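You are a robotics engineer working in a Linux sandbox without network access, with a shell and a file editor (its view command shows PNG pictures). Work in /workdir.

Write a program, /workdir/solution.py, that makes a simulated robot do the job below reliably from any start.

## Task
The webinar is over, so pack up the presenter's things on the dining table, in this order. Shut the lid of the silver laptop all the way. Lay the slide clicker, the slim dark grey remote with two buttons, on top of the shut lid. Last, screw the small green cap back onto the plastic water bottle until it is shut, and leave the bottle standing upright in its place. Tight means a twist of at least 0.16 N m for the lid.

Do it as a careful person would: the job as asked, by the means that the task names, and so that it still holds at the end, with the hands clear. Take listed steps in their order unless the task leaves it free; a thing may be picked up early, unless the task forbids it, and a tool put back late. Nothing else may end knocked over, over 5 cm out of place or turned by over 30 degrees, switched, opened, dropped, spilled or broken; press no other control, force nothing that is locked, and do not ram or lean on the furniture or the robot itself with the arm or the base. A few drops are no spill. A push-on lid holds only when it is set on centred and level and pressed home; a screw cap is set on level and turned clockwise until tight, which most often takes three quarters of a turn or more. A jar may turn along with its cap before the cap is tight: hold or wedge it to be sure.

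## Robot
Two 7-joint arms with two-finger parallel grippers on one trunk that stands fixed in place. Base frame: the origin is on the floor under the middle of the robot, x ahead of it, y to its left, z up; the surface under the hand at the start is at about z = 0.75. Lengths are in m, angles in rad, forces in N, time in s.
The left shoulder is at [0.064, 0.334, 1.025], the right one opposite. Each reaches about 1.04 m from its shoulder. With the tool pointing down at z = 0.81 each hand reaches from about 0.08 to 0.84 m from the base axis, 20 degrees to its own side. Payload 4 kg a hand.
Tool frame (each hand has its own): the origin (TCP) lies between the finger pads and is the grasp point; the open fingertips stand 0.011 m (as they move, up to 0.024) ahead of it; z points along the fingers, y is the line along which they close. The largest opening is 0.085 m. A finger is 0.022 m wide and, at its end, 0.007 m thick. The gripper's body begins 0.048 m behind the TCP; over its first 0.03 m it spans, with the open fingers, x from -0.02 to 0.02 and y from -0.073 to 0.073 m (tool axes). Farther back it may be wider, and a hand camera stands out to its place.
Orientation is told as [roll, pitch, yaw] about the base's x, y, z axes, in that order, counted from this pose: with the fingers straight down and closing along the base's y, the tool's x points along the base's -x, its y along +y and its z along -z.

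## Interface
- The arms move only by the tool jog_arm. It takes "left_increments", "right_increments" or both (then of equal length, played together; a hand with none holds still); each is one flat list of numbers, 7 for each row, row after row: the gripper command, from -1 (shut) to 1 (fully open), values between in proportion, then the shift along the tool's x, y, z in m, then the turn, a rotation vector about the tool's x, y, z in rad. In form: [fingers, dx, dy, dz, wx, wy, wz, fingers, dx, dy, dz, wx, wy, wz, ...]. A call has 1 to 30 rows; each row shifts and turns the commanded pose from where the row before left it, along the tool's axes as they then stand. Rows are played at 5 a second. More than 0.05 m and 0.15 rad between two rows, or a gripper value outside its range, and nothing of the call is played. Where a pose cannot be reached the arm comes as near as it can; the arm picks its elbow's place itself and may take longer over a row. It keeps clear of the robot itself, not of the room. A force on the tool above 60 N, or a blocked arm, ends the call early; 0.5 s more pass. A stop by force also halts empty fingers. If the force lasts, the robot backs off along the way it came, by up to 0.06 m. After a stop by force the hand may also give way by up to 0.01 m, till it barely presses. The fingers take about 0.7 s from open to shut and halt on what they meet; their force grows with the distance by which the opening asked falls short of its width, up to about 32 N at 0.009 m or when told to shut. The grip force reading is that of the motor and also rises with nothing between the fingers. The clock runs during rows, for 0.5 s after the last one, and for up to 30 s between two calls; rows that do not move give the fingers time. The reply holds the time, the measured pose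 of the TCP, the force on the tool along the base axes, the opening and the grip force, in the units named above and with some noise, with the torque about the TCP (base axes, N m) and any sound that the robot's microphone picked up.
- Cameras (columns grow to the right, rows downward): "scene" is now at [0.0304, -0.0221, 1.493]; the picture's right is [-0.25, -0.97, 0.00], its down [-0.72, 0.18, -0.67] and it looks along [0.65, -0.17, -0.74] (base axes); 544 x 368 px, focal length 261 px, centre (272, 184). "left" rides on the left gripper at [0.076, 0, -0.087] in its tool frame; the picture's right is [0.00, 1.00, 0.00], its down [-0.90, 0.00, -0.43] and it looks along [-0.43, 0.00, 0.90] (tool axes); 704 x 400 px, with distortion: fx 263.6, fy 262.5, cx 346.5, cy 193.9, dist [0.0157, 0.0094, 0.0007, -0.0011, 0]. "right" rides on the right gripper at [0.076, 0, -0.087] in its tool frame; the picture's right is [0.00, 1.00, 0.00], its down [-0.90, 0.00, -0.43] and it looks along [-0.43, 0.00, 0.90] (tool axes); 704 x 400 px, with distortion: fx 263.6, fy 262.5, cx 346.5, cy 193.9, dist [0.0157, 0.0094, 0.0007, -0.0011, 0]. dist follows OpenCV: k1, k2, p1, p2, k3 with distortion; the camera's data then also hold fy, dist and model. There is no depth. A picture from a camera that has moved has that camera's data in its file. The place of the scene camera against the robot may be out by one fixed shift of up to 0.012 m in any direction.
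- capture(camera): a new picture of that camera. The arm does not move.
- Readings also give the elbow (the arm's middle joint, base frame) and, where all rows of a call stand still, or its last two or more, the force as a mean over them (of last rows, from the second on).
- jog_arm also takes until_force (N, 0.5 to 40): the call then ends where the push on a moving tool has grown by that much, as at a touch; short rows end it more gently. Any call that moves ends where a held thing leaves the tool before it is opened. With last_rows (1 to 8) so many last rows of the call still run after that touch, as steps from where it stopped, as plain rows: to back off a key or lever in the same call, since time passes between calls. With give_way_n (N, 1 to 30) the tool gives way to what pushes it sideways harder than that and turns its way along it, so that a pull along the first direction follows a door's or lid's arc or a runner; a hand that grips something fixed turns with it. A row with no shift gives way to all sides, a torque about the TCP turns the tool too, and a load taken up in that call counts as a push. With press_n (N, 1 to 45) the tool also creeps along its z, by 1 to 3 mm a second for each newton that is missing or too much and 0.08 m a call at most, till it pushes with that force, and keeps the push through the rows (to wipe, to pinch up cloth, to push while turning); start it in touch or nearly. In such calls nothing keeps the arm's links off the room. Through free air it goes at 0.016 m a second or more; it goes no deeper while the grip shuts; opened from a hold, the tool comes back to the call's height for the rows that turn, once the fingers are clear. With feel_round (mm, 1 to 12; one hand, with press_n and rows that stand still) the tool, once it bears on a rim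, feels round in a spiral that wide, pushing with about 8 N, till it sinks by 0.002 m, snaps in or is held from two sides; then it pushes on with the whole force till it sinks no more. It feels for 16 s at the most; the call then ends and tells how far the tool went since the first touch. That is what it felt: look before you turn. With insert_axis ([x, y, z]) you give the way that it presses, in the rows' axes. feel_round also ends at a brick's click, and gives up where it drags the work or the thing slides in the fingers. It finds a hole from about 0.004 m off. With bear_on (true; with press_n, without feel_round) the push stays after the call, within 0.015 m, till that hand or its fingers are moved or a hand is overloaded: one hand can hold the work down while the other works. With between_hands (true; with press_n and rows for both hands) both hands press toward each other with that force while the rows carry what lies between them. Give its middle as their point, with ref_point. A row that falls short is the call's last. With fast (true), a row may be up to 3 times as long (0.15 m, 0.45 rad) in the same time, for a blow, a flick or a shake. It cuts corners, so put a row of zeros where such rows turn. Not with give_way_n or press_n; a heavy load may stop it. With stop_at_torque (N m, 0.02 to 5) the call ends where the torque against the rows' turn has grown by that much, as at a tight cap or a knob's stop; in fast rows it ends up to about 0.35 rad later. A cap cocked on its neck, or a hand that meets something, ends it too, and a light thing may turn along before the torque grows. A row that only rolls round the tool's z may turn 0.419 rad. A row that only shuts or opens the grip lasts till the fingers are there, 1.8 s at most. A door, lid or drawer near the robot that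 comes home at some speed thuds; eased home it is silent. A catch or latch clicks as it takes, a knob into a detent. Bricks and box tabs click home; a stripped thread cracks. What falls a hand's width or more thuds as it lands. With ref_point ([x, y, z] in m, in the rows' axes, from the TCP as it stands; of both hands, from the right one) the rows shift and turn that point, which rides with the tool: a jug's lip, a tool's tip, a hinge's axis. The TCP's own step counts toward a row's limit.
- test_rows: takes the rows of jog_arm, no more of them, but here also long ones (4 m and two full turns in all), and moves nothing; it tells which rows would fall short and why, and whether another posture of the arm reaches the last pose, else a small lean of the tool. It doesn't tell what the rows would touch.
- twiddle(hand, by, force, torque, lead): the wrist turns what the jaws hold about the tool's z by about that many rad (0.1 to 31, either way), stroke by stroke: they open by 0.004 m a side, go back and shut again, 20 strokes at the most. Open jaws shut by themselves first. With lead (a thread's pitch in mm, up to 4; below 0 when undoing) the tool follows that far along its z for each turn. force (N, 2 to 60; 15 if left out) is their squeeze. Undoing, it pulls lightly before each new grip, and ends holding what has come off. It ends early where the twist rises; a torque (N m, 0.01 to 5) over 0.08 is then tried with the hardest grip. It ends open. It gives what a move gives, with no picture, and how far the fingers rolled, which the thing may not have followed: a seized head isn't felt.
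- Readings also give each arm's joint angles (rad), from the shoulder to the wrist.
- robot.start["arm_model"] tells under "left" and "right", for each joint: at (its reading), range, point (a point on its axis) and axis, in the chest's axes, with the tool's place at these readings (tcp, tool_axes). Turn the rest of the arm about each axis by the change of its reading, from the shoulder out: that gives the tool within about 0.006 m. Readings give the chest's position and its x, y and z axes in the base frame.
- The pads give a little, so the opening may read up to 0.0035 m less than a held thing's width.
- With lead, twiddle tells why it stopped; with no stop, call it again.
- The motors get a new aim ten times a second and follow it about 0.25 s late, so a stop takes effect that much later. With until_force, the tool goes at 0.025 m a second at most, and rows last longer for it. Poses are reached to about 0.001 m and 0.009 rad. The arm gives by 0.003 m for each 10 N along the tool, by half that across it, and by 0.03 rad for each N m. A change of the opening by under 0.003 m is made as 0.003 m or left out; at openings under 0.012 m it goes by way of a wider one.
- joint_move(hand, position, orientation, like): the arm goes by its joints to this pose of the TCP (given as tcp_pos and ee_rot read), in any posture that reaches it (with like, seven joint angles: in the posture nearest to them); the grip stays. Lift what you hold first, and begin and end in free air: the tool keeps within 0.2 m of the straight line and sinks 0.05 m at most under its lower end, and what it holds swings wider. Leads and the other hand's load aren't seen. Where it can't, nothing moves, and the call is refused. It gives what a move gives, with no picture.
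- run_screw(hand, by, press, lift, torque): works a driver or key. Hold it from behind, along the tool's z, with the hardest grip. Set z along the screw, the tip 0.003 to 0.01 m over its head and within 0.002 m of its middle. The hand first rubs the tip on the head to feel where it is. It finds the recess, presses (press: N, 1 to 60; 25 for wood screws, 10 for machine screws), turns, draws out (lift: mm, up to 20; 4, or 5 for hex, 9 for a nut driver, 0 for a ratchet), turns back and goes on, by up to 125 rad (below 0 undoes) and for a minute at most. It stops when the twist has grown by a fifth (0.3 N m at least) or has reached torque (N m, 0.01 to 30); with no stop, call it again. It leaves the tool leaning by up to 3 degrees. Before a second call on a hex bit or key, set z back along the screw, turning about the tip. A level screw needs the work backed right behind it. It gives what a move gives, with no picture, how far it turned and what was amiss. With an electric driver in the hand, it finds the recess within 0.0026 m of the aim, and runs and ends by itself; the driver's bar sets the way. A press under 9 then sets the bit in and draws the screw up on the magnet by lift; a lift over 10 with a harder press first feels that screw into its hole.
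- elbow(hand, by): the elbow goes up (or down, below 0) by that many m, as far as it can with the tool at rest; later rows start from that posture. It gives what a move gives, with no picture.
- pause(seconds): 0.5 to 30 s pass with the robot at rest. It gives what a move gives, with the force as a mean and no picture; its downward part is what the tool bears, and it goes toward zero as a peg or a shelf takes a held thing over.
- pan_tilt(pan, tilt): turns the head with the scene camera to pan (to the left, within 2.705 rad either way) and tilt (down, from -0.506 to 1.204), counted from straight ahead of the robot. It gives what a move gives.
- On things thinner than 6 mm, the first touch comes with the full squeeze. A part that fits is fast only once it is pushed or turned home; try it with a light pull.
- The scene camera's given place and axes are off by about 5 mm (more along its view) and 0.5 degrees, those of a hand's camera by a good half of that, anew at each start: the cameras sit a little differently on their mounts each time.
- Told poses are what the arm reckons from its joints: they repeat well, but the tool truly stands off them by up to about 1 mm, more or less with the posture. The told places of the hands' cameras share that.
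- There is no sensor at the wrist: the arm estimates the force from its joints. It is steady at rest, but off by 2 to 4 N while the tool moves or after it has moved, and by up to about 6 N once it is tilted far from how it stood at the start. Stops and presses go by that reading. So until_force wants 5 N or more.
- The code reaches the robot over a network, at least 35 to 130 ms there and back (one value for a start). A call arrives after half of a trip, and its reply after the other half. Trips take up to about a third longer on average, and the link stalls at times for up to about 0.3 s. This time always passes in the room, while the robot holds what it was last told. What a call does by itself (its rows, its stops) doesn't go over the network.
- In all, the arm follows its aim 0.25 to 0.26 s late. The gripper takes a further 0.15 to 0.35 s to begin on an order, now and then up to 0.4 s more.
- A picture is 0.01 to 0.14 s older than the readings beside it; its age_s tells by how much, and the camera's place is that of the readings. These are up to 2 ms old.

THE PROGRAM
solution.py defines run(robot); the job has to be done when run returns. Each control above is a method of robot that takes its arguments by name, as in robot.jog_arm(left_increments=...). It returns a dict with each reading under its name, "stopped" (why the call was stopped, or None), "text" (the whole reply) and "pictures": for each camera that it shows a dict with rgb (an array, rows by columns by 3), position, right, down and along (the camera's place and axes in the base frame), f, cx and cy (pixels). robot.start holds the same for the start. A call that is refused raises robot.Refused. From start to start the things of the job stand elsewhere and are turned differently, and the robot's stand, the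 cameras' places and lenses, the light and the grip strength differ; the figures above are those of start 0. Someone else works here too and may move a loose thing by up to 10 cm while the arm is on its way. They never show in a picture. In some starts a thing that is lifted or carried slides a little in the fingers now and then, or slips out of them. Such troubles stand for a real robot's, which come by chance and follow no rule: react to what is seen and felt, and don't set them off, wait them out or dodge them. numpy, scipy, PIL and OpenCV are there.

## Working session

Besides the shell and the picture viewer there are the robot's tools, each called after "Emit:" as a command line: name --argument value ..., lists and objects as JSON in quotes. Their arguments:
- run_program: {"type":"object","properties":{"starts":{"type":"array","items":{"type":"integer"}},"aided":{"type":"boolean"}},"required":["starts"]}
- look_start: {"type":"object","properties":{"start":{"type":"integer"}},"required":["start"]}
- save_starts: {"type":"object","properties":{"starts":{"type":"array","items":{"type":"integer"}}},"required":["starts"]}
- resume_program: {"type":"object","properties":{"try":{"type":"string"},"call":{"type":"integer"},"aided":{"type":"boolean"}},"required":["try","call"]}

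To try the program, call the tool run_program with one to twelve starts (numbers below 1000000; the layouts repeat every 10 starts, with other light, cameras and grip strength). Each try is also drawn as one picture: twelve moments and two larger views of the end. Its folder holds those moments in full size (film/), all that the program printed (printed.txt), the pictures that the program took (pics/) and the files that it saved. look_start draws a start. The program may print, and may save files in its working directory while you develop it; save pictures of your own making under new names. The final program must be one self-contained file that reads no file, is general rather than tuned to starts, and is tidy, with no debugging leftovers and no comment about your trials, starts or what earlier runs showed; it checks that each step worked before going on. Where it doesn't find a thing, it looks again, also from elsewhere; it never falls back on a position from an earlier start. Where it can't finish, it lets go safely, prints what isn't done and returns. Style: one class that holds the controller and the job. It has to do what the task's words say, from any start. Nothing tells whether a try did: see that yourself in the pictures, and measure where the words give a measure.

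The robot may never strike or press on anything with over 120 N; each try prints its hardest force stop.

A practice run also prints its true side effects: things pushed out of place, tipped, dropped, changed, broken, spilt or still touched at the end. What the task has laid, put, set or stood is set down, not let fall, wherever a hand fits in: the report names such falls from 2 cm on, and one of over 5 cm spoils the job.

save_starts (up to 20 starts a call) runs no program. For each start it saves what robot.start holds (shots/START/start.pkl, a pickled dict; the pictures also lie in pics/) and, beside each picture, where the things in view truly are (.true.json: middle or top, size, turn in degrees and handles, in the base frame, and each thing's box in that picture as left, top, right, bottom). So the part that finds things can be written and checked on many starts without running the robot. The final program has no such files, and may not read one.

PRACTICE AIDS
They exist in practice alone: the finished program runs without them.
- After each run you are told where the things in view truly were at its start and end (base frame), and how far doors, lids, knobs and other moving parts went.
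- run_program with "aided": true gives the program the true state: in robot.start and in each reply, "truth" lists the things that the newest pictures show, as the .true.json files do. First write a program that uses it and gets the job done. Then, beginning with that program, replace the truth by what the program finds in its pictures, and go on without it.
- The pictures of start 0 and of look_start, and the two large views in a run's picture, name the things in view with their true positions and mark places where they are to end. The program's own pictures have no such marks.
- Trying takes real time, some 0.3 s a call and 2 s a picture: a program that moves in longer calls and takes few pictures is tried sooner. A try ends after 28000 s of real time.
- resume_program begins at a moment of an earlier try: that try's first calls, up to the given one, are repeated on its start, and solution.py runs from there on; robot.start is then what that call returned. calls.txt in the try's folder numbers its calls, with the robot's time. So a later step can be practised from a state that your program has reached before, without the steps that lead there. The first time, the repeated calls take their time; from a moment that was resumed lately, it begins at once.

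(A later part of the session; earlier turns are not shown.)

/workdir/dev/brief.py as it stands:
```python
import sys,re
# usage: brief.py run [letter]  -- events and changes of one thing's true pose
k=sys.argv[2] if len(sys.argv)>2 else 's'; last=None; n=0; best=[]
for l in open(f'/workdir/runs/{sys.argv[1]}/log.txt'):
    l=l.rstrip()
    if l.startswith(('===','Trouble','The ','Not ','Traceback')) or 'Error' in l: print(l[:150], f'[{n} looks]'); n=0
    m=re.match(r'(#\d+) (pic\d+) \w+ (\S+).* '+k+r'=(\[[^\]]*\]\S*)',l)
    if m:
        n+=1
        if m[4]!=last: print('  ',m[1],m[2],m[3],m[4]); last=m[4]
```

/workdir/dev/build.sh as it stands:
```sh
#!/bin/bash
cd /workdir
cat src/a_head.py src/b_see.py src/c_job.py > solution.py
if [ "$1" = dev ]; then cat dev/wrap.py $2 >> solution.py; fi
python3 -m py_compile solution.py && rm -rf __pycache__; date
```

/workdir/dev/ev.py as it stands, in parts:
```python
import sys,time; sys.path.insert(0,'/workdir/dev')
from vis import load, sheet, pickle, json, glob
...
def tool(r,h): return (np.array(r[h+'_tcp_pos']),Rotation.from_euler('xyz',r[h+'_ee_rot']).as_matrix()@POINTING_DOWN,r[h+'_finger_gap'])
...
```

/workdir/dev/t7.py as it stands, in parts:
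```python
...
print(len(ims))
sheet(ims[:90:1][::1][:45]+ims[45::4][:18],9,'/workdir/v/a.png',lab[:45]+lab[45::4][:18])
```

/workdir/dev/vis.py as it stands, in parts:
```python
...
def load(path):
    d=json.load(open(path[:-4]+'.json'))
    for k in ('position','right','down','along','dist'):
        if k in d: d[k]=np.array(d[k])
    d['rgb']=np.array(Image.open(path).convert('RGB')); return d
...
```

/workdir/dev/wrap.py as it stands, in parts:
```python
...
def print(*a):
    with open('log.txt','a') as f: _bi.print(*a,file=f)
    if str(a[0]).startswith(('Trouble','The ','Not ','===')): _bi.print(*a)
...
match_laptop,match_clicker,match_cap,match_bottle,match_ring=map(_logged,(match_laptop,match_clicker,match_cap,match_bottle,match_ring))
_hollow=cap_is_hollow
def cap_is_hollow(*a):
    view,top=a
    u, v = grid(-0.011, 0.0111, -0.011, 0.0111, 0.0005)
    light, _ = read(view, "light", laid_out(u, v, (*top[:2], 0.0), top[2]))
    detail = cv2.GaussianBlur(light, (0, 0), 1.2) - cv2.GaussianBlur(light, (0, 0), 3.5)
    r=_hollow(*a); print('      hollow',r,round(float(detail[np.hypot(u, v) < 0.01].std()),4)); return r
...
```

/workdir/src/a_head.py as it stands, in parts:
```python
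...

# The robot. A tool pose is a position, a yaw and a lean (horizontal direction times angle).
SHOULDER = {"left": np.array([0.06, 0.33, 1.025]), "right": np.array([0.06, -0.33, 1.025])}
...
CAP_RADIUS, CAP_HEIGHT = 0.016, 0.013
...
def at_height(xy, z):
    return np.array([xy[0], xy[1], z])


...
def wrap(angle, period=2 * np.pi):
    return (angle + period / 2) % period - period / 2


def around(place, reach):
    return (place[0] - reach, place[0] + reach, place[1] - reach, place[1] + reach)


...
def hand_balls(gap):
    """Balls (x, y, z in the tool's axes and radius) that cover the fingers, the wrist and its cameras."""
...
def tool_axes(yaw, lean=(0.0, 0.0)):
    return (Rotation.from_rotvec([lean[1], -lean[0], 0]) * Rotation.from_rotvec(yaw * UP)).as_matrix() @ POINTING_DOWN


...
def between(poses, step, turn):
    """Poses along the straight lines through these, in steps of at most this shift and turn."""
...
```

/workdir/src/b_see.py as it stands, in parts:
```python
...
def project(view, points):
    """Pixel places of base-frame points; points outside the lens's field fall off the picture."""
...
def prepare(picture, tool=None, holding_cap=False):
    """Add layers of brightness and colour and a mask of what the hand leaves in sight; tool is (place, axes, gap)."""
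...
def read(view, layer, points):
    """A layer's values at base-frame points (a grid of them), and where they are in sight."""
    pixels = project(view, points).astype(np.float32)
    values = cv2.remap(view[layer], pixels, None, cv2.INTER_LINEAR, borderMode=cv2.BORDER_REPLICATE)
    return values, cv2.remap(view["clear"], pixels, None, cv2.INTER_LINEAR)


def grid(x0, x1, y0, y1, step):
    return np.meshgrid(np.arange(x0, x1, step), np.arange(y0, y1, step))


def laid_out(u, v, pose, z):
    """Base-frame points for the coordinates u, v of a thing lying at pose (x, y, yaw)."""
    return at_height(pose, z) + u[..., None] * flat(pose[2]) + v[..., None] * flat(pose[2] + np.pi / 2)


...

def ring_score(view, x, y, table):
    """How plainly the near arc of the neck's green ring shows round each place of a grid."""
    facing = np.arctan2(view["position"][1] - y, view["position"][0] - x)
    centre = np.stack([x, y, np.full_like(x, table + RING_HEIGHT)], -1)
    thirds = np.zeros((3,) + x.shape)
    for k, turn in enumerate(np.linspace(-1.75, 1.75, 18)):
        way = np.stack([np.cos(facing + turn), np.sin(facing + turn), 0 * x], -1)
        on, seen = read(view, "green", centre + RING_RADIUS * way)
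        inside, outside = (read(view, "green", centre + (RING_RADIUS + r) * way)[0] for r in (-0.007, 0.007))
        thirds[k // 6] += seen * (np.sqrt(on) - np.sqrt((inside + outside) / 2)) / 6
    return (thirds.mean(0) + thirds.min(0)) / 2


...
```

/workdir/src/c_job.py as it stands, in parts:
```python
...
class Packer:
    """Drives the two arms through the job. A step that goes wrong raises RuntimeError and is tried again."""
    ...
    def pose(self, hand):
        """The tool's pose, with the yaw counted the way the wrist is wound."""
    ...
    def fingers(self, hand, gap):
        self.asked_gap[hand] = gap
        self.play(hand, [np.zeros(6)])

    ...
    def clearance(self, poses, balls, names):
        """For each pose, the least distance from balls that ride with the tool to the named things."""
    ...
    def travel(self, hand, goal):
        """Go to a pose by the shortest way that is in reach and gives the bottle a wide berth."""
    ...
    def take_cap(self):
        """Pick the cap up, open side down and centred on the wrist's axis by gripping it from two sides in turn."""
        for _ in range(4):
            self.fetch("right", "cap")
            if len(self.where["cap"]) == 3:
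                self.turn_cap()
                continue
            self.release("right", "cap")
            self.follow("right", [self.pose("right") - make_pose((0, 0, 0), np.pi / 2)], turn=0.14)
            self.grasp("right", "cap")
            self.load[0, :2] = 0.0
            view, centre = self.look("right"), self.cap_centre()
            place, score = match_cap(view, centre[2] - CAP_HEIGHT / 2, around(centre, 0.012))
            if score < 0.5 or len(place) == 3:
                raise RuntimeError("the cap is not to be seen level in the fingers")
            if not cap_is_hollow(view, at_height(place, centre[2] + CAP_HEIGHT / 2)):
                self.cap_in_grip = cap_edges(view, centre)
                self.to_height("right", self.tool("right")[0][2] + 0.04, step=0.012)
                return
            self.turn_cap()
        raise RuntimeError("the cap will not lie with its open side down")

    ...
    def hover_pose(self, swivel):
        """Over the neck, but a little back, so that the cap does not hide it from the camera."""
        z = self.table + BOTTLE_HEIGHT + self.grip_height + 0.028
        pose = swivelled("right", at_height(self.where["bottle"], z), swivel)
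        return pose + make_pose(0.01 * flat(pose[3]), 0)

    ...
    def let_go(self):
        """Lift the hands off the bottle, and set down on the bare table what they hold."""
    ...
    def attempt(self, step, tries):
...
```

Emit:
run_program --starts '[26]' --aided true

```text
start 26: the program ran to its end; ended at 225 s after 110 calls; force stops 0; side effects: none; picture: runs/026_start26/film.png
truly, at the start (base frame, m): laptop lid middle [0.645, 0.071, 0.872], turned to 101.5 degrees (shut 0.0, open 105.0); slide clicker middle [0.463, -0.203, 0.759], turned 15.0 degrees; laptop middle [0.717, 0.199, 0.759], turned 151.0 degrees; water bottle middle [0.621, -0.199, 0.856], turned -89.0 degrees; clicker back button middle [0.469, -0.201, 0.768], slid to -0.0 (shut 0.0, open 0.002); clicker next button middle [0.492, -0.195, 0.768], slid to -0.0 (shut 0.0, open 0.002); lid middle [0.45, -0.1, 0.756], turned 0.0 degrees; mouse wheel middle [0.382, 0.218, 0.772], turned to 0.0 degrees (shut 0.0, open 360.0); left mouse button middle [0.395, 0.209, 0.771], slid to -0.0 (shut 0.0, open 0.001); right mouse button middle [0.369, 0.226, 0.771], slid to -0.0 (shut 0.0, open 0.001)
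truly, at the end (base frame, m): laptop lid middle [0.715, 0.193, 0.77], turned to -0.0 degrees (shut 0.0, open 105.0); slide clicker middle [0.718, 0.189, 0.782], turned 61.0 degrees; laptop middle [0.718, 0.199, 0.758], turned 151.0 degrees; water bottle middle [0.621, -0.199, 0.856], turned -90.0 degrees; computer mouse middle [0.396, 0.239, 0.768], turned 146.0 degrees; right mouse button middle [0.369, 0.226, 0.771], slid to -0.0 (shut 0.0, open 0.001); mouse pad middle [0.424, 0.252, 0.762], turned 0.0 degrees; left mouse button middle [0.395, 0.209, 0.771], slid to -0.0 (shut 0.0, open 0.001)
truly, parts that move: laptop lid turns from 0 (shut) to 105 (open) degrees: 101.5 at the start, -0 to 101.5 on the way, -0 at the end; clicker back button slides from 0 (shut) to 2 (open) mm: -0 at the start, -0 to -0 on the way, -0 at the end; clicker next button slides from 0 (shut) to 2 (open) mm: -0 at the start, -0 to -0 on the way, -0 at the end; mouse wheel turns from 0 (shut) to 360 (open) degrees: 0 at the start, 0 to 0 on the way, 0 at the end; left mouse button slides from 0 (shut) to 1 (open) mm: -0 at the start, -0 to -0 on the way, -0 at the end; right mouse button slides from 0 (shut) to 1 (open) mm: -0 at the start, -0 to -0 on the way, -0 at the end; power key slides from 0 (shut) to 2 (open) mm: -0 at the start, -0 to -0 on the way, -0 at the end; f10 key slides from 0 (shut) to 2 (open) mm: -0 at the start, -0 to -0 on the way, -0 at the end
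Trouble: the cap has slid in the fingers.
The cap is tight after 0.76 turns, at 0.51 N m.
The laptop is shut, the clicker lies on it and the bottle is closed.
```

```bash
cd /workdir && R=$(ls runs | tail -1); grep -E 'grasp.*g 0.0[56]|seat_cap|screw_cap' runs/$R/log.txt | sed -E 's/ s=\[[^]]*\],[-0-9.]*,[0-9]*//' | cut -c1-150
```

```text
#89 t=184.0 l fingers<grasp [0.6204, -0.1987, 0.8396] [0.033, 1.368, 2.419] F [-3.2, -0.2, 0.9] Tz 0.49 g 0.0616 4.9
#90 t=185.4 l fingers<grasp [0.6204, -0.1987, 0.8396] [0.033, 1.368, 2.419] F [-3.6, -0.1, 0.5] Tz 0.49 g 0.0616 20.4
#92 pic20 right see_neck<seat_cap w=[0.621, -0.199, 0.856],-89.0,0 l=[0.628, -0.197, 0.997],-118.0,0 [0.629, -0.1971, 1.0162]
#93 t=187.9 r seat_cap<close_bottle [0.6196, -0.199, 0.9944] [0.0, -0.003, -0.346] F [0.1, 0.1, -0.3] Tz -0.03 g 0.0312 21.0
#94 t=188.7 r seat_cap<close_bottle [0.6207, -0.199, 0.9935] [0.0, -0.002, -0.346] F [-0.6, 0.4, -0.4] Tz -0.06 g 0.0312 20.8
#95 t=191.5 r touch_down<seat_cap [0.6208, -0.1994, 0.9824] [-0.003, 0.0, -0.346] F [0.5, 0.5, 1.6] Tz -0.04 g 0.0312 20.7 stopped in row 11 (right ha
#96 t=193.8 r screw_cap<close_bottle [0.6205, -0.1994, 0.9816] [-0.007, 0.002, -1.539] F [-1.1, -0.6, 5.5] Tz -0.07 g 0.0312 20.1
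#97 t=196.1 r screw_cap<close_bottle [0.6205, -0.1985, 0.981] [-0.007, 0.0, -2.742] F [-2.3, -0.9, 5.8] Tz -0.01 g 0.0312 20.1
#98 t=198.5 r screw_cap<close_bottle [0.6212, -0.1985, 0.9801] [-0.009, -0.001, 2.342] F [-2.5, -0.4, 5.8] Tz -0.08 g 0.0312 20.9
#99 t=201.4 r screw_cap<close_bottle [0.6212, -0.1983, 0.9796] [-0.013, 0.0, 1.623] F [-1.3, -0.8, 6.6] Tz 0.06 g 0.0312 21.1
#100 t=203.7 r screw_cap<close_bottle [0.6211, -0.1983, 0.9793] [-0.008, 0.0, 1.204] F [-0.7, -0.3, 0.2] Tz 0.03 g 0.0312 20.6 stopped in row 8 (right
#101 t=204.5 r screw_cap<close_bottle [0.621, -0.1981, 0.9794] [-0.009, 0.002, 1.176] F [-0.5, -0.7, 0.7] Tz 0.44 g 0.0312 20.5
```

```bash
cd /workdir
grep -n 'look_again<lay_clicker' runs/025_start29/log.txt | cut -c1-60; cat > dev/x_drop.py <<'E'
def _main(log):
    P=Packer(log)
    P.where={k:np.array(v) for k,v in WHERE.items()}
    P.lid_shut=True; P.near_side=min(v[0] for v in WHERE.values())+0.02
    for f in SHARES:
        if not P.attempt(P.take_cap,3): print("=== FAILED"); return
        print("=== taken; drop at",f)
        a=P.pose('right'); b=P.hover_pose(5.7-np.pi)
        path=between([a,b],0.025,0.12); n=max(2,int(f*(len(path)-1)))
        path=path[:n+1]; axes=[tool_axes(p[3],p[4:]) for p in path]
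        rows=[]
        for k in range(n):
            rows+=[-1.0 if k<n-3 else 0.3,*(axes[k].T@(path[k+1]-path[k])[:3]),*Rotation.from_matrix(axes[k].T@axes[k+1]).as_rotvec()]
        if P.clearance(path,np.vstack([hand_balls(0.055),P.load]),['bottle']).min()<0.01:
            P.travel('right',b); P.held['right']=None; P.fingers('right',0.055)
        else:
            P.now=log.jog_arm(right_increments=[float(x) for x in rows]); P.held['right']=None; P.asked_gap['right']=0.055
        del P.where['cap']; P.let_go()
    print("=== last",P.attempt(P.take_cap,3)); P.let_go()
WHERE={'laptop':[0.765,0.143,2.635],'bottle':[0.468,-0.389],'clicker':[0.739,0.174,1.06],'cap':[0.5,-0.15]}
SHARES=[0.4,0.7,0.25,0.55,0.85,0.35,1.0]
E
dev/build.sh dev dev/x_drop.py
```

```text
37:#34 pic8 left look_again<lay_clicker s=[0.739, 0.174, 0.7
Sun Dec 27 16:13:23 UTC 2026
```

Emit:
resume_program --try "025_start29" --call 34 --aided true

```text
start 29: the program ran to its end; ended at 1293 s after 686 calls; force stops 0; side effects: water bottle/cap was dropped, not set down; picture: runs/027_start29/film.png
truly, at the start (base frame, m): laptop lid middle [0.695, 0.021, 0.872], turned to 101.5 degrees (shut 0.0, open 105.0); slide clicker middle [0.464, -0.257, 0.759], turned -60.0 degrees; laptop middle [0.767, 0.149, 0.759], turned 151.0 degrees; water bottle middle [0.468, -0.389, 0.856], turned 163.0 degrees; right mouse button middle [0.419, 0.176, 0.771], slid to -0.0 (shut 0.0, open 0.001); left mouse button middle [0.445, 0.159, 0.771], slid to -0.0 (shut 0.0, open 0.001); computer mouse middle [0.446, 0.189, 0.768], turned 146.0 degrees; mouse pad middle [0.474, 0.202, 0.762], turned 0.0 degrees
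truly, at the end (base frame, m): laptop lid middle [0.765, 0.143, 0.77], turned to -0.0 degrees (shut 0.0, open 105.0); slide clicker middle [0.739, 0.174, 0.782], turned 61.0 degrees; laptop middle [0.768, 0.149, 0.758], turned 151.0 degrees; water bottle middle [0.468, -0.389, 0.856], turned 163.0 degrees; lid middle [0.613, -0.1, 0.756], turned 10.0 degrees; clicker back button middle [0.742, 0.179, 0.791], slid to -0.0 (shut 0.0, open 0.002); left mouse button middle [0.445, 0.159, 0.771], slid to -0.0 (shut 0.0, open 0.001); mouse wheel middle [0.432, 0.168, 0.772], turned to 0.0 degrees (shut 0.0, open 360.0); clicker next button middle [0.754, 0.2, 0.791], slid to -0.0 (shut 0.0, open 0.002); computer mouse middle [0.446, 0.189, 0.768], turned 146.0 degrees; right mouse button middle [0.419, 0.176, 0.771], slid to -0.0 (shut 0.0, open 0.001); mouse pad middle [0.474, 0.202, 0.762], turned 0.0 degrees; round placemat middle [0.966, -0.184, 0.751], turned 0.0 degrees; glass vase middle [0.997, -0.16, 0.806], turned 0.0 degrees; calla lily bunch middle [0.985, -0.161, 0.911], turned 0.0 degrees
truly, parts that move: laptop lid turns from 0 (shut) to 105 (open) degrees: 101.5 at the start, -0 to 101.5 on the way, -0 at the end; right mouse button slides from 0 (shut) to 1 (open) mm: -0 at the start, -0 to -0 on the way, -0 at the end; left mouse button slides from 0 (shut) to 1 (open) mm: -0 at the start, -0 to -0 on the way, -0 at the end; clicker back button slides from 0 (shut) to 2 (open) mm: -0 at the start, -0 to -0 on the way, -0 at the end; clicker next button slides from 0 (shut) to 2 (open) mm: -0 at the start, -0 to -0 on the way, -0 at the end; quieter key slides from 0 (shut) to 2 (open) mm: -0 at the start, -0 to -0 on the way, -0 at the end; louder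 key slides from 0 (shut) to 2 (open) mm: -0 at the start, -0 to -0 on the way, -0 at the end; f10 key slides from 0 (shut) to 2 (open) mm: -0 at the start, -0 to -0 on the way, -0 at the end
=== taken; drop at 0.4
=== taken; drop at 0.7
=== taken; drop at 0.25
=== taken; drop at 0.55
=== taken; drop at 0.85
=== taken; drop at 0.35
=== taken; drop at 1.0
Trouble: the cap will not lie with its open side down.
Trouble: the cap will not lie with its open side down.
Trouble: the cap will not lie with its open side down.
=== last False
```

```bash
cd /workdir && R=$(ls runs | tail -1); python3 dev/brief.py $R l | grep -vE 'take_cap<' | head -60
```

```text
   #4 pic1 look_again<pick [0.5, -0.15, 0.756],0.0,0
=== taken; drop at 0.4 [3 looks]
   #20 pic4 pick<fetch [0.514, -0.209, 0.756],-12.0,0
=== taken; drop at 0.7 [4 looks]
   #39 pic8 pick<fetch [0.596, -0.268, 0.756],20.0,0
=== taken; drop at 0.25 [4 looks]
   #59 pic12 pick<fetch [0.667, -0.352, 0.756],76.0,180
   #87 pic16 look_again<turn_cap [0.552, -0.169, 0.766],-160.0,90
   #96 pic17 look_again<turn_cap [0.543, -0.169, 0.756],-113.0,0
=== taken; drop at 0.55 [9 looks]
   #116 pic21 pick<fetch [0.512, -0.248, 0.756],-84.0,0
=== taken; drop at 0.85 [4 looks]
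   #137 pic25 pick<fetch [0.384, -0.432, 0.756],-41.0,180
   #155 pic28 look_again<pick [0.489, -0.193, 0.757],2.0,180
   #180 pic31 look_again<turn_cap [0.49, -0.198, 0.766],43.0,90
   #189 pic32 look_again<turn_cap [0.49, -0.198, 0.756],18.0,0
=== taken; drop at 0.35 [11 looks]
   #209 pic36 pick<fetch [0.483, -0.222, 0.756],32.0,0
=== taken; drop at 1.0 [4 looks]
   #230 pic40 pick<fetch [0.676, -0.163, 0.756],25.0,180
   #258 pic44 look_again<turn_cap [0.613, -0.108, 0.766],25.0,90
   #267 pic45 look_again<turn_cap [0.611, -0.103, 0.756],-45.0,0
   #296 pic49 look_again<turn_cap [0.613, -0.108, 0.766],24.0,90
   #305 pic50 look_again<turn_cap [0.612, -0.104, 0.756],32.0,180
   #334 pic54 look_again<turn_cap [0.613, -0.109, 0.766],24.0,90
   #343 pic55 look_again<turn_cap [0.612, -0.105, 0.756],-37.0,0
   #372 pic59 look_again<turn_cap [0.611, -0.109, 0.766],24.0,90
   #381 pic60 look_again<turn_cap [0.609, -0.106, 0.756],30.0,180
Trouble: the cap will not lie with its open side down. [21 looks]
   #410 pic64 look_again<turn_cap [0.613, -0.107, 0.766],25.0,90
   #419 pic65 look_again<turn_cap [0.615, -0.101, 0.756],-51.0,0
   #448 pic69 look_again<turn_cap [0.612, -0.109, 0.766],24.0,90
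   #457 pic70 look_again<turn_cap [0.613, -0.107, 0.756],34.0,180
   #486 pic74 look_again<turn_cap [0.609, -0.109, 0.766],24.0,90
   #495 pic75 look_again<turn_cap [0.608, -0.105, 0.756],-23.0,0
   #524 pic79 look_again<turn_cap [0.608, -0.11, 0.766],25.0,90
   #533 pic80 look_again<turn_cap [0.608, -0.108, 0.756],27.0,180
Trouble: the cap will not lie with its open side down. [20 looks]
   #562 pic84 look_again<turn_cap [0.609, -0.109, 0.766],24.0,90
   #571 pic85 look_again<turn_cap [0.609, -0.102, 0.756],-34.0,0
   #600 pic89 look_again<turn_cap [0.609, -0.109, 0.766],25.0,90
   #609 pic90 look_again<turn_cap [0.608, -0.105, 0.756],40.0,180
   #638 pic94 look_again<turn_cap [0.612, -0.104, 0.766],24.0,90
   #647 pic95 look_again<turn_cap [0.608, -0.101, 0.756],-43.0,0
   #676 pic99 look_again<turn_cap [0.616, -0.106, 0.766],25.0,90
   #685 pic100 look_again<turn_cap [0.613, -0.1, 0.756],10.0,180
Trouble: the cap will not lie with its open side down. [20 looks]
=== last False [0 looks]
```

```bash
cd /workdir && cat > dev/t16.py <<'E'
from ev import *
import cv2
rows=[]
for f in sorted(glob.glob('/workdir/runs/*/shots.pkl')):
    run=f.split('/')[-2]
    if int(run[:3])<16: continue
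    S=pickle.load(open(f,'rb'))
    for i,c in enumerate(S):
        if c['tag']=='take_cap' and 'lid' in c['truth']:
            for j in (i-2,i-1,i): S[j]['id']=f'{run}:{j}'
            rows.append((S[i-2],S[i-1],c))
pickle.dump(rows,open('/workdir/data/caps.pkl','wb')); print(len(rows))
E
cd dev && python3 t16.py && cd .. && grep hollow runs/027_start29/log.txt | awk '{printf "%s ",$3}'; python3 - <<'E'
import sys; sys.path.insert(0,'/workdir/dev')
from ev import *
rows=pickle.load(open('/workdir/data/caps.pkl','rb'))
want=['027_start29:3','027_start29:15','027_start29:43','027_start29:48','027_start29:53','016_start12:9','025_start23:11']
cols=[]
for r in rows:
    if r[2]['id'] in want:
        ims=[]
        for c in r:
            t=np.array(c['truth']['lid']['centre']); px=project(c,t); s=c['f']*0.026/np.linalg.norm(t-c['position'])
            M=np.array([[80/s,0,80-px[0]*80/s],[0,80/s,80-px[1]*80/s]])
            ims.append(cv2.warpAffine(c['rgb'],M,(160,160),flags=cv2.INTER_CUBIC))
        im=np.vstack(ims); cv2.putText(im,f"{r[2]['id'][9:]} t{r[2]['truth']['lid']['tilt']}",(2,12),0,0.45,(255,80,80),1); cols.append(im)
cv2.imwrite('/workdir/v/a.png',np.hstack(cols)[...,::-1])
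E
```

```text
53
0.0101 0.0228 0.0129 0.0714 0.0332 0.0144 0.0493 0.0292 0.0182 0.0479 0.0373 0.0516 0.0376 0.0466 0.0394 0.0467 0.0387 0.0474 0.0397 0.0517 0.042 
```

View /workdir/v/a.png

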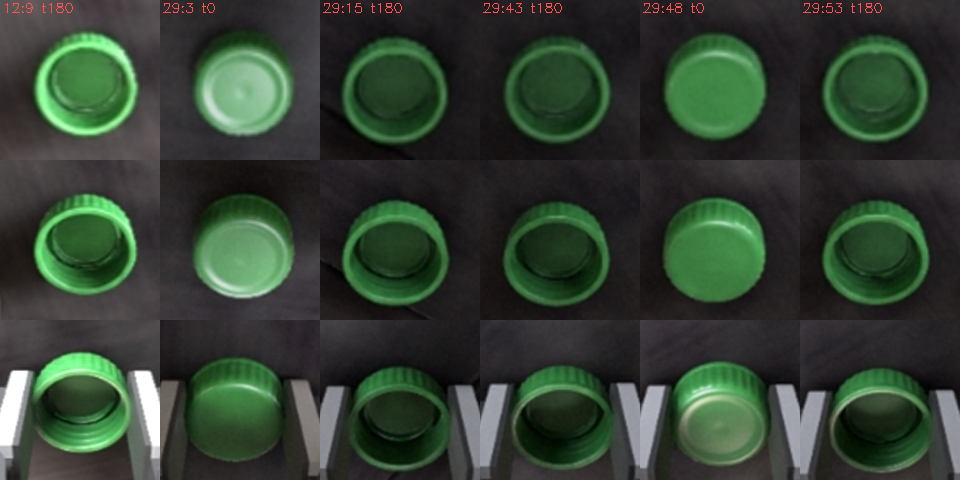

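```bash
cd /workdir && sed -i 's/<16: continue/<9: continue/' dev/t16.py && cd dev && python3 t16.py && cat > t17.py <<'E'
from ev import *
import os
from multiprocessing import Pool
rows=pickle.load(open('/workdir/data/caps.pkl','rb'))
def feats(a):
    k,c=a
    v=prepare(c,tool(c['read'],c['cam']),k==2); t=c['truth']['lid']
    if t['tilt'] not in (0,1,2,179,180): return None
    z=t['centre'][2]-CAP_HEIGHT/2
    p,s=match_cap(v,z,around(t['centre'],0.012))
    if len(p)==3 or s<0.5: return None
    lin=(v['rgb']/255.).astype(np.float32)**2.2
    v['matt']=np.log(np.maximum(lin[...,1]-lin[...,[0,2]].mean(2),0)+0.004)/2.2
    out=[]
    r,a=np.meshgrid(np.arange(0,0.0171,0.0005),np.linspace(0,2*np.pi,48,endpoint=False))
    for L in ('light','matt'):
        P,_=read(v,L,laid_out(r*np.cos(a),r*np.sin(a),(*p,0.),z+CAP_HEIGHT))
        rim=P[:,27:33].max(1); ins=P[:,16:24].mean(1); mid=P[:,:22].mean()
        out+=[np.median(rim-ins),np.median(rim)-mid, np.median(rim-P[:,14:26].min(1))]
    return (k,t['tilt']>90,c['id'],out)
with Pool(4) as pool: R=[r for r in pool.map(feats,[(k,c) for row in rows for k,c in enumerate(row)]) if r]
for k in range(3):
    print('view',k)
    for h in (0,1):
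        A=np.array([r[3] for r in R if r[0]==k and r[1]==h]); print(' hollow' if h else ' upright',len(A),'min',A.min(0).round(2),'max',A.max(0).round(2))
pickle.dump(R,open('/workdir/data/capf.pkl','wb'))
E
python3 t17.py
```

```text
86
view 0
 upright 74 min [-0.3  -0.38 -0.15 -0.25 -0.27 -0.15] max [0.12 0.07 0.13 0.28 0.43 0.71]
 hollow 12 min [0.43 0.38 0.56 0.5  0.41 0.59] max [0.59 0.61 0.78 0.61 0.6  0.76]
view 1
 upright 74 min [-0.27 -0.25 -0.13 -0.26 -0.26 -0.13] max [0.13 0.11 0.14 0.04 0.09 0.07]
 hollow 12 min [0.52 0.5  0.71 0.62 0.62 0.81] max [0.83 0.85 1.04 0.95 0.96 1.09]
view 2
 upright 74 min [-0.12 -0.1   0.01 -0.13 -0.33 -0.1 ] max [0.32 0.24 0.45 0.12 0.11 0.18]
 hollow 12 min [0.48 0.56 0.69 0.43 0.72 0.65] max [0.89 0.96 1.09 0.85 1.09 1.07]
```

```bash
cd /workdir && python3 - <<'E'
p='src/b_see.py'; s=open(p).read()
old=s[s.index('def cap_is_hollow('):s.index('def ring_score(')]
new='''def cap_hollowness(view, top):
    """How much darker than its rim the middle of the cap's upper face is, with white glare taken out."""
    red, green, blue = (view["rgb"].astype(np.float32).transpose(2, 0, 1) / 255) ** 2.2
    matt = np.log(np.maximum(green - (red + blue) / 2, 0) + 0.004) / 2.2
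    radius, angle = grid(0, CAP_RADIUS + 0.0001, 0, 2 * np.pi, (0.0005, np.pi / 24))
    face = laid_out(radius * np.cos(angle), radius * np.sin(angle), (*top[:2], 0.0), top[2])
    shades, _ = read({**view, "matt": matt}, "matt", face)
    return float(np.median(shades[:, radius[0] > 0.0132].max(1)) - shades[radius < 0.0108].mean())


'''
new=new.replace("grid(0, CAP_RADIUS + 0.0001, 0, 2 * np.pi, (0.0005, np.pi / 24))","np.meshgrid(np.linspace(0, CAP_RADIUS, 33), np.linspace(0, 2 * np.pi, 48, endpoint=False))")
open(p,'w').write(s.replace(old,new))
p='src/c_job.py'; s=open(p).read()
a="if not cap_is_hollow(view, at_height(place, centre[2] + CAP_HEIGHT / 2)):"
assert a in s
open(p,'w').write(s.replace(a,"if cap_hollowness(view, at_height(place, centre[2] + CAP_HEIGHT / 2)) < 0.33:"))
p='dev/wrap.py'; s=open(p).read()
old=s[s.index('_hollow=cap_is_hollow'):s.index('def _main(log)')]
open(p,'w').write(s.replace(old,"_hollow=cap_hollowness\ndef cap_hollowness(*a):\n    r=_hollow(*a); print('      hollow',r>0.33,round(r,2)); return r\n"))
p='dev/x_drop.py'; s=open(p).read()
s=s[:s.index('WHERE={')]+"WHERE={'laptop':[0.715,0.193,2.635],'bottle':[0.665,-0.183],'clicker':[0.706,0.192,1.06],'cap':[0.45,-0.1]}\nSHARES=[0.6,0.9,0.45,0.75,1.0,0.3]\n"
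open(p,'w').write(s)
E
dev/build.sh dev dev/x_drop.py; grep -n 'look_again<lay_clicker' runs/025_start25/log.txt | cut -c1-30
```

```text
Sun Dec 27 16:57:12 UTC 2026
37:#34 pic8 left look_again<la
```

```bash
cd /workdir && ls runs | tail -5 && wc -l solution.py src/*.py && cat dev/x_drop.py && cat dev/build.sh
```

```text
025_start27
025_start28
025_start29
026_start26
027_start29
  1160 solution.py
   133 src/a_head.py
   253 src/b_see.py
   703 src/c_job.py
  2249 total
def _main(log):
    P=Packer(log)
    P.where={k:np.array(v) for k,v in WHERE.items()}
    P.lid_shut=True; P.near_side=min(v[0] for v in WHERE.values())+0.02
    for f in SHARES:
        if not P.attempt(P.take_cap,3): print("=== FAILED"); return
        print("=== taken; drop at",f)
        a=P.pose('right'); b=P.hover_pose(5.7-np.pi)
        path=between([a,b],0.025,0.12); n=max(2,int(f*(len(path)-1)))
        path=path[:n+1]; axes=[tool_axes(p[3],p[4:]) for p in path]
        rows=[]
        for k in range(n):
            rows+=[-1.0 if k<n-3 else 0.3,*(axes[k].T@(path[k+1]-path[k])[:3]),*Rotation.from_matrix(axes[k].T@axes[k+1]).as_rotvec()]
        if P.clearance(path,np.vstack([hand_balls(0.055),P.load]),['bottle']).min()<0.01:
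            P.travel('right',b); P.held['right']=None; P.fingers('right',0.055)
        else:
            P.now=log.jog_arm(right_increments=[float(x) for x in rows]); P.held['right']=None; P.asked_gap['right']=0.055
        del P.where['cap']; P.let_go()
    print("=== last",P.attempt(P.take_cap,3)); P.let_go()
WHERE={'laptop':[0.715,0.193,2.635],'bottle':[0.665,-0.183],'clicker':[0.706,0.192,1.06],'cap':[0.45,-0.1]}
SHARES=[0.6,0.9,0.45,0.75,1.0,0.3]
#!/bin/bash
cd /workdir
cat src/a_head.py src/b_see.py src/c_job.py > solution.py
if [ "$1" = dev ]; then cat dev/wrap.py $2 >> solution.py; fi
python3 -m py_compile solution.py && rm -rf __pycache__; date
```

Emit:
resume_program --try "025_start25" --call 34 --aided true

```text
start 25: the program ran to its end; ended at 670 s after 324 calls; force stops 0; side effects: water bottle/cap was dropped, not set down; picture: runs/028_start25/film.png
truly, at the start (base frame, m): laptop lid middle [0.645, 0.071, 0.872], turned to 101.5 degrees (shut 0.0, open 105.0); slide clicker middle [0.464, -0.229, 0.759], turned -19.0 degrees; laptop middle [0.717, 0.199, 0.759], turned 151.0 degrees; water bottle middle [0.665, -0.183, 0.856], turned 46.0 degrees; clicker back button middle [0.47, -0.231, 0.768], slid to -0.0 (shut 0.0, open 0.002); lid middle [0.45, -0.1, 0.756], turned 0.0 degrees; clicker next button middle [0.492, -0.239, 0.768], slid to -0.0 (shut 0.0, open 0.002); mouse wheel middle [0.382, 0.218, 0.772], turned to 0.0 degrees (shut 0.0, open 360.0); left mouse button middle [0.395, 0.209, 0.771], slid to -0.0 (shut 0.0, open 0.001); right mouse button middle [0.369, 0.226, 0.771], slid to -0.0 (shut 0.0, open 0.001); computer mouse middle [0.396, 0.239, 0.768], turned 146.0 degrees
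truly, at the end (base frame, m): laptop lid middle [0.715, 0.193, 0.77], turned to -0.0 degrees (shut 0.0, open 105.0); slide clicker middle [0.706, 0.192, 0.782], turned 61.0 degrees; laptop middle [0.718, 0.199, 0.758], turned 151.0 degrees; water bottle middle [0.665, -0.183, 0.856], turned 46.0 degrees; computer mouse middle [0.396, 0.239, 0.768], turned 146.0 degrees; mouse pad middle [0.424, 0.252, 0.762], turned 0.0 degrees; right mouse button middle [0.369, 0.226, 0.771], slid to -0.0 (shut 0.0, open 0.001); left mouse button middle [0.395, 0.209, 0.771], slid to -0.0 (shut 0.0, open 0.001)
truly, parts that move: laptop lid turns from 0 (shut) to 105 (open) degrees: 101.5 at the start, -0 to 101.5 on the way, -0 at the end; clicker back button slides from 0 (shut) to 2 (open) mm: -0 at the start, -0 to -0 on the way, -0 at the end; clicker next button slides from 0 (shut) to 2 (open) mm: -0 at the start, -0 to -0 on the way, -0 at the end; mouse wheel turns from 0 (shut) to 360 (open) degrees: 0 at the start, 0 to 0 on the way, 0 at the end; left mouse button slides from 0 (shut) to 1 (open) mm: -0 at the start, -0 to -0 on the way, -0 at the end; right mouse button slides from 0 (shut) to 1 (open) mm: -0 at the start, -0 to -0 on the way, -0 at the end; power key slides from 0 (shut) to 2 (open) mm: -0 at the start, -0 to -0 on the way, -0 at the end; quieter key slides from 0 (shut) to 2 (open) mm: -0 at the start, -0 to -0 on the way, -0 at the end
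=== taken; drop at 0.6
=== taken; drop at 0.9
=== taken; drop at 0.45
=== taken; drop at 0.75
=== taken; drop at 1.0
=== taken; drop at 0.3
Trouble: the cap is not to be seen.
Trouble: the cap is not to be seen.
Trouble: the cap is not to be seen.
=== last False
```

```bash
cd /workdir && python3 dev/brief.py 028_start25 l | grep -v 'take_cap<' | cut -c1-200 | tail -60; grep hollow runs/028_start25/log.txt | cut -c1-160
```

```text
   #4 pic1 look_again<pick [0.45, -0.1, 0.756],0.0,0
=== taken; drop at 0.6 [3 looks]
   #20 pic4 pick<fetch [0.538, -0.133, 0.756],-10.0,0
=== taken; drop at 0.9 [4 looks]
   #41 pic8 pick<fetch [0.592, -0.15, 0.756],-117.0,0
   #62 pic12 look_again<pick [0.5, -0.133, 0.756],-155.0,0
=== taken; drop at 0.45 [7 looks]
   #78 pic15 pick<fetch [0.54, -0.145, 0.756],-165.0,0
=== taken; drop at 0.75 [4 looks]
   #99 pic19 pick<fetch [0.613, -0.158, 0.756],128.0,0
   #120 pic23 look_again<pick [0.51, -0.133, 0.756],133.0,0
=== taken; drop at 1.0 [7 looks]
   #138 pic26 pick<fetch [0.594, -0.148, 0.756],-116.0,180
   #159 pic30 look_again<pick [0.501, -0.131, 0.756],-152.0,180
   #184 pic33 look_again<turn_cap [0.499, -0.121, 0.766],-22.0,90
   #193 pic34 look_again<turn_cap [0.498, -0.122, 0.756],42.0,0
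=== taken; drop at 0.3 [12 looks]
   #215 pic38 pick<fetch [0.655, -0.178, 0.997],41.0,0
Trouble: the cap is not to be seen. [12 looks]
Trouble: the cap is not to be seen. [12 looks]
Trouble: the cap is not to be seen. [12 looks]
=== last False [0 looks]
      hollow False -0.11
      hollow False 0.1
      hollow False 0.14
      hollow False -0.03
      hollow False -0.01
      hollow True 0.92
      hollow False -0.14
```

View /workdir/runs/028_start25/film.png

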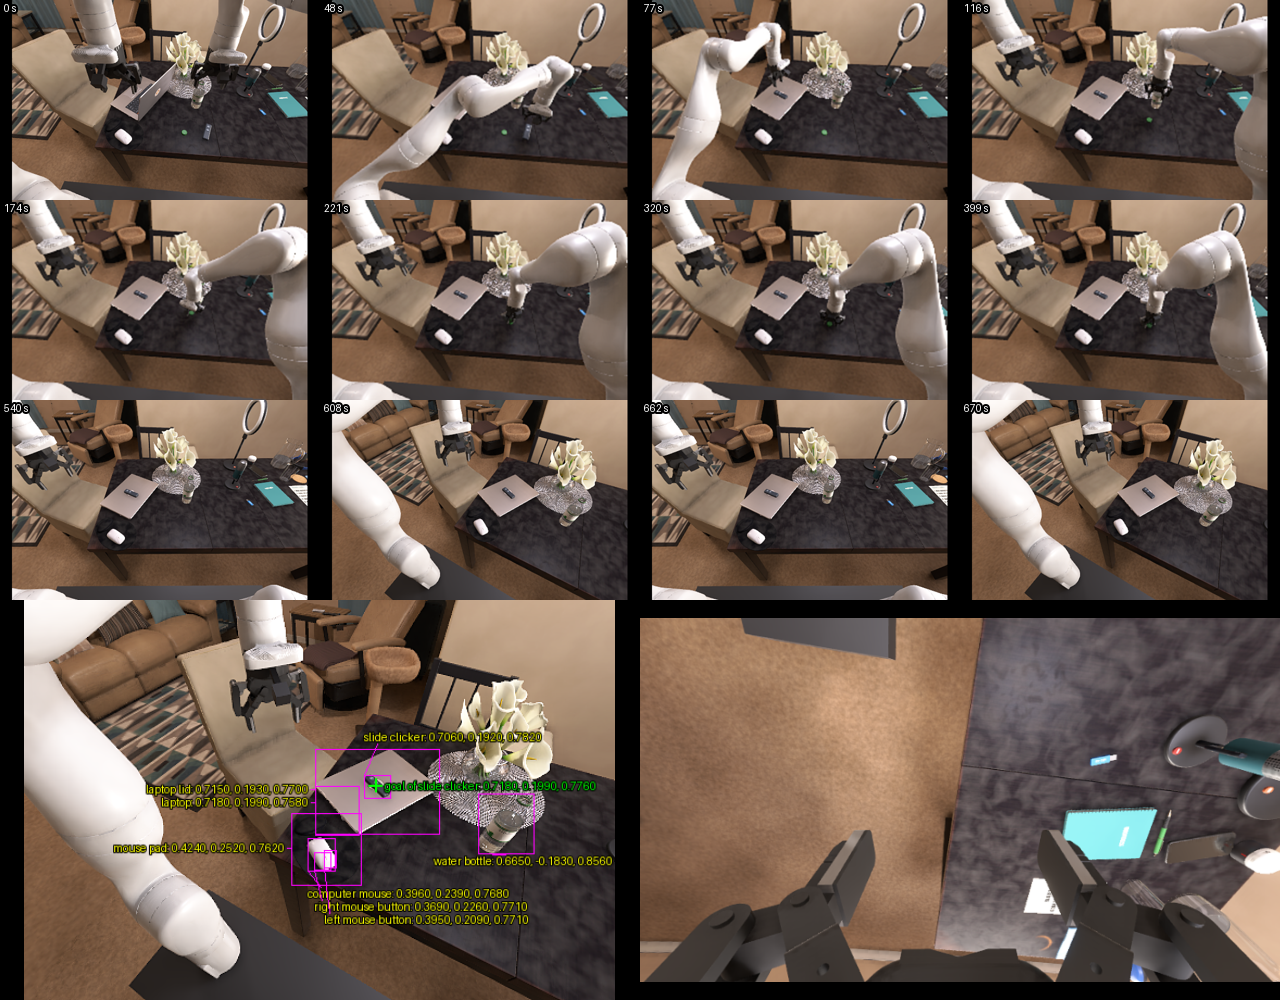

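```bash
cd /workdir && grep -n "pic3[7-9]\|pic4[0-9]\|pic5[0-2]" runs/028_start25/log.txt | cut -c1-220 | head -30; python3 dev/sh2.py 3 028_start25:38,39,40,41,42,43,44,45,46; cat dev/sh2.py | head -30
```

```text
249:#209 pic37 right take_cap<_main s=[0.706, 0.192, 0.782],61.0,0 w=[0.665, -0.183, 0.856],46.0,0 l=[0.5, -0.119, 0.757],42.0,1 [0.5004, -0.1196, 0.777]
257:#215 pic38 right pick<fetch s=[0.706, 0.192, 0.782],61.0,0 w=[0.665, -0.183, 0.856],46.0,0 l=[0.655, -0.178, 0.997],41.0,0 [0.6558, -0.1786, 1.0229]
261:#218 pic39 right search<pick s=[0.706, 0.192, 0.782],61.0,0 w=[0.665, -0.183, 0.856],46.0,0 l=[0.655, -0.178, 0.997],41.0,0 [0.4197, -0.3011, 1.1996]
265:#221 pic40 right search<pick s=[0.706, 0.192, 0.782],61.0,0 w=[0.665, -0.183, 0.856],46.0,0 l=[0.655, -0.178, 0.997],41.0,0 [0.5207, -0.2007, 1.1412]
269:#224 pic41 right search<pick s=[0.706, 0.192, 0.782],61.0,0 w=[0.665, -0.183, 0.856],46.0,0 l=[0.655, -0.178, 0.997],41.0,0 [0.32, -0.2488, 1.1494]
273:#227 pic42 right search<pick s=[0.706, 0.192, 0.782],61.0,0 w=[0.665, -0.183, 0.856],46.0,0 l=[0.655, -0.178, 0.997],41.0,0 [0.4715, -0.4789, 1.1505]
278:#231 pic43 left search<pick s=[0.706, 0.192, 0.782],61.0,0 w=[0.665, -0.183, 0.856],46.0,0 l=[0.655, -0.178, 0.997],41.0,0 [0.47, 0.2499, 1.2004]
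282:#234 pic44 left search<pick s=[0.706, 0.192, 0.782],61.0,0 w=[0.665, -0.183, 0.856],46.0,0 l=[0.655, -0.178, 0.997],41.0,0 [0.4491, 0.0515, 1.1507]
286:#237 pic45 left search<pick s=[0.706, 0.192, 0.782],61.0,0 w=[0.665, -0.183, 0.856],46.0,0 l=[0.655, -0.178, 0.997],41.0,0 [0.5499, 0.2004, 1.1404]
290:#240 pic46 left search<pick s=[0.706, 0.192, 0.782],61.0,0 w=[0.665, -0.183, 0.856],46.0,0 l=[0.655, -0.178, 0.997],41.0,0 [0.3402, 0.1987, 1.1505]
295:#244 pic47 scene search<pick s=[0.706, 0.192, 0.782],61.0,0 w=[0.665, -0.183, 0.856],46.0,0 l=[0.655, -0.178, 0.997],41.0,0 None
299:#247 pic48 scene search<pick s=[0.706, 0.192, 0.782],61.0,0 w=[0.665, -0.183, 0.856],46.0,0 l=[0.655, -0.178, 0.997],41.0,0 None
303:#250 pic49 scene search<pick s=[0.706, 0.192, 0.782],61.0,0 w=[0.665, -0.183, 0.856],46.0,0 l=[0.655, -0.178, 0.997],41.0,0 None
307:#252 pic50 right pick<fetch s=[0.706, 0.192, 0.782],61.0,0 w=[0.665, -0.183, 0.856],46.0,0 l=[0.655, -0.178, 0.997],41.0,0 [0.2998, -0.5599, 1.1793]
311:#255 pic51 right search<pick s=[0.706, 0.192, 0.782],61.0,0 w=[0.665, -0.183, 0.856],46.0,0 l=[0.655, -0.178, 0.997],41.0,0 [0.4207, -0.3005, 1.2]
315:#258 pic52 right search<pick s=[0.706, 0.192, 0.782],61.0,0 w=[0.665, -0.183, 0.856],46.0,0 l=[0.655, -0.178, 0.997],41.0,0 [0.5186, -0.2006, 1.1407]
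import sys; sys.path.insert(0,'/workdir/dev')
from vis import *
# usage: sh2.py cols [crop=x0,y0,x1,y1,zoom] run:i,j ...
ims=[];lab=[];crop=None
for a in sys.argv[2:]:
    if a.startswith('crop='): crop=list(map(float,a[5:].split(','))); continue
    run,ids=a.split(':'); S=pickle.load(open(f'/workdir/runs/{run}/shots.pkl','rb'))
    for i in ids.split(','):
        c=S[int(i)]; im=c['rgb'].copy()
        if crop: im=cv2.resize(im[int(crop[1]):int(crop[3]),int(crop[0]):int(crop[2])],None,fx=crop[4],fy=crop[4],interpolation=cv2.INTER_CUBIC)
        ims.append(im); lab.append(f"{run} {i} {c['cam']} {c['tag']}")
sheet(ims,int(sys.argv[1]),'/workdir/v/a.png',lab)
```

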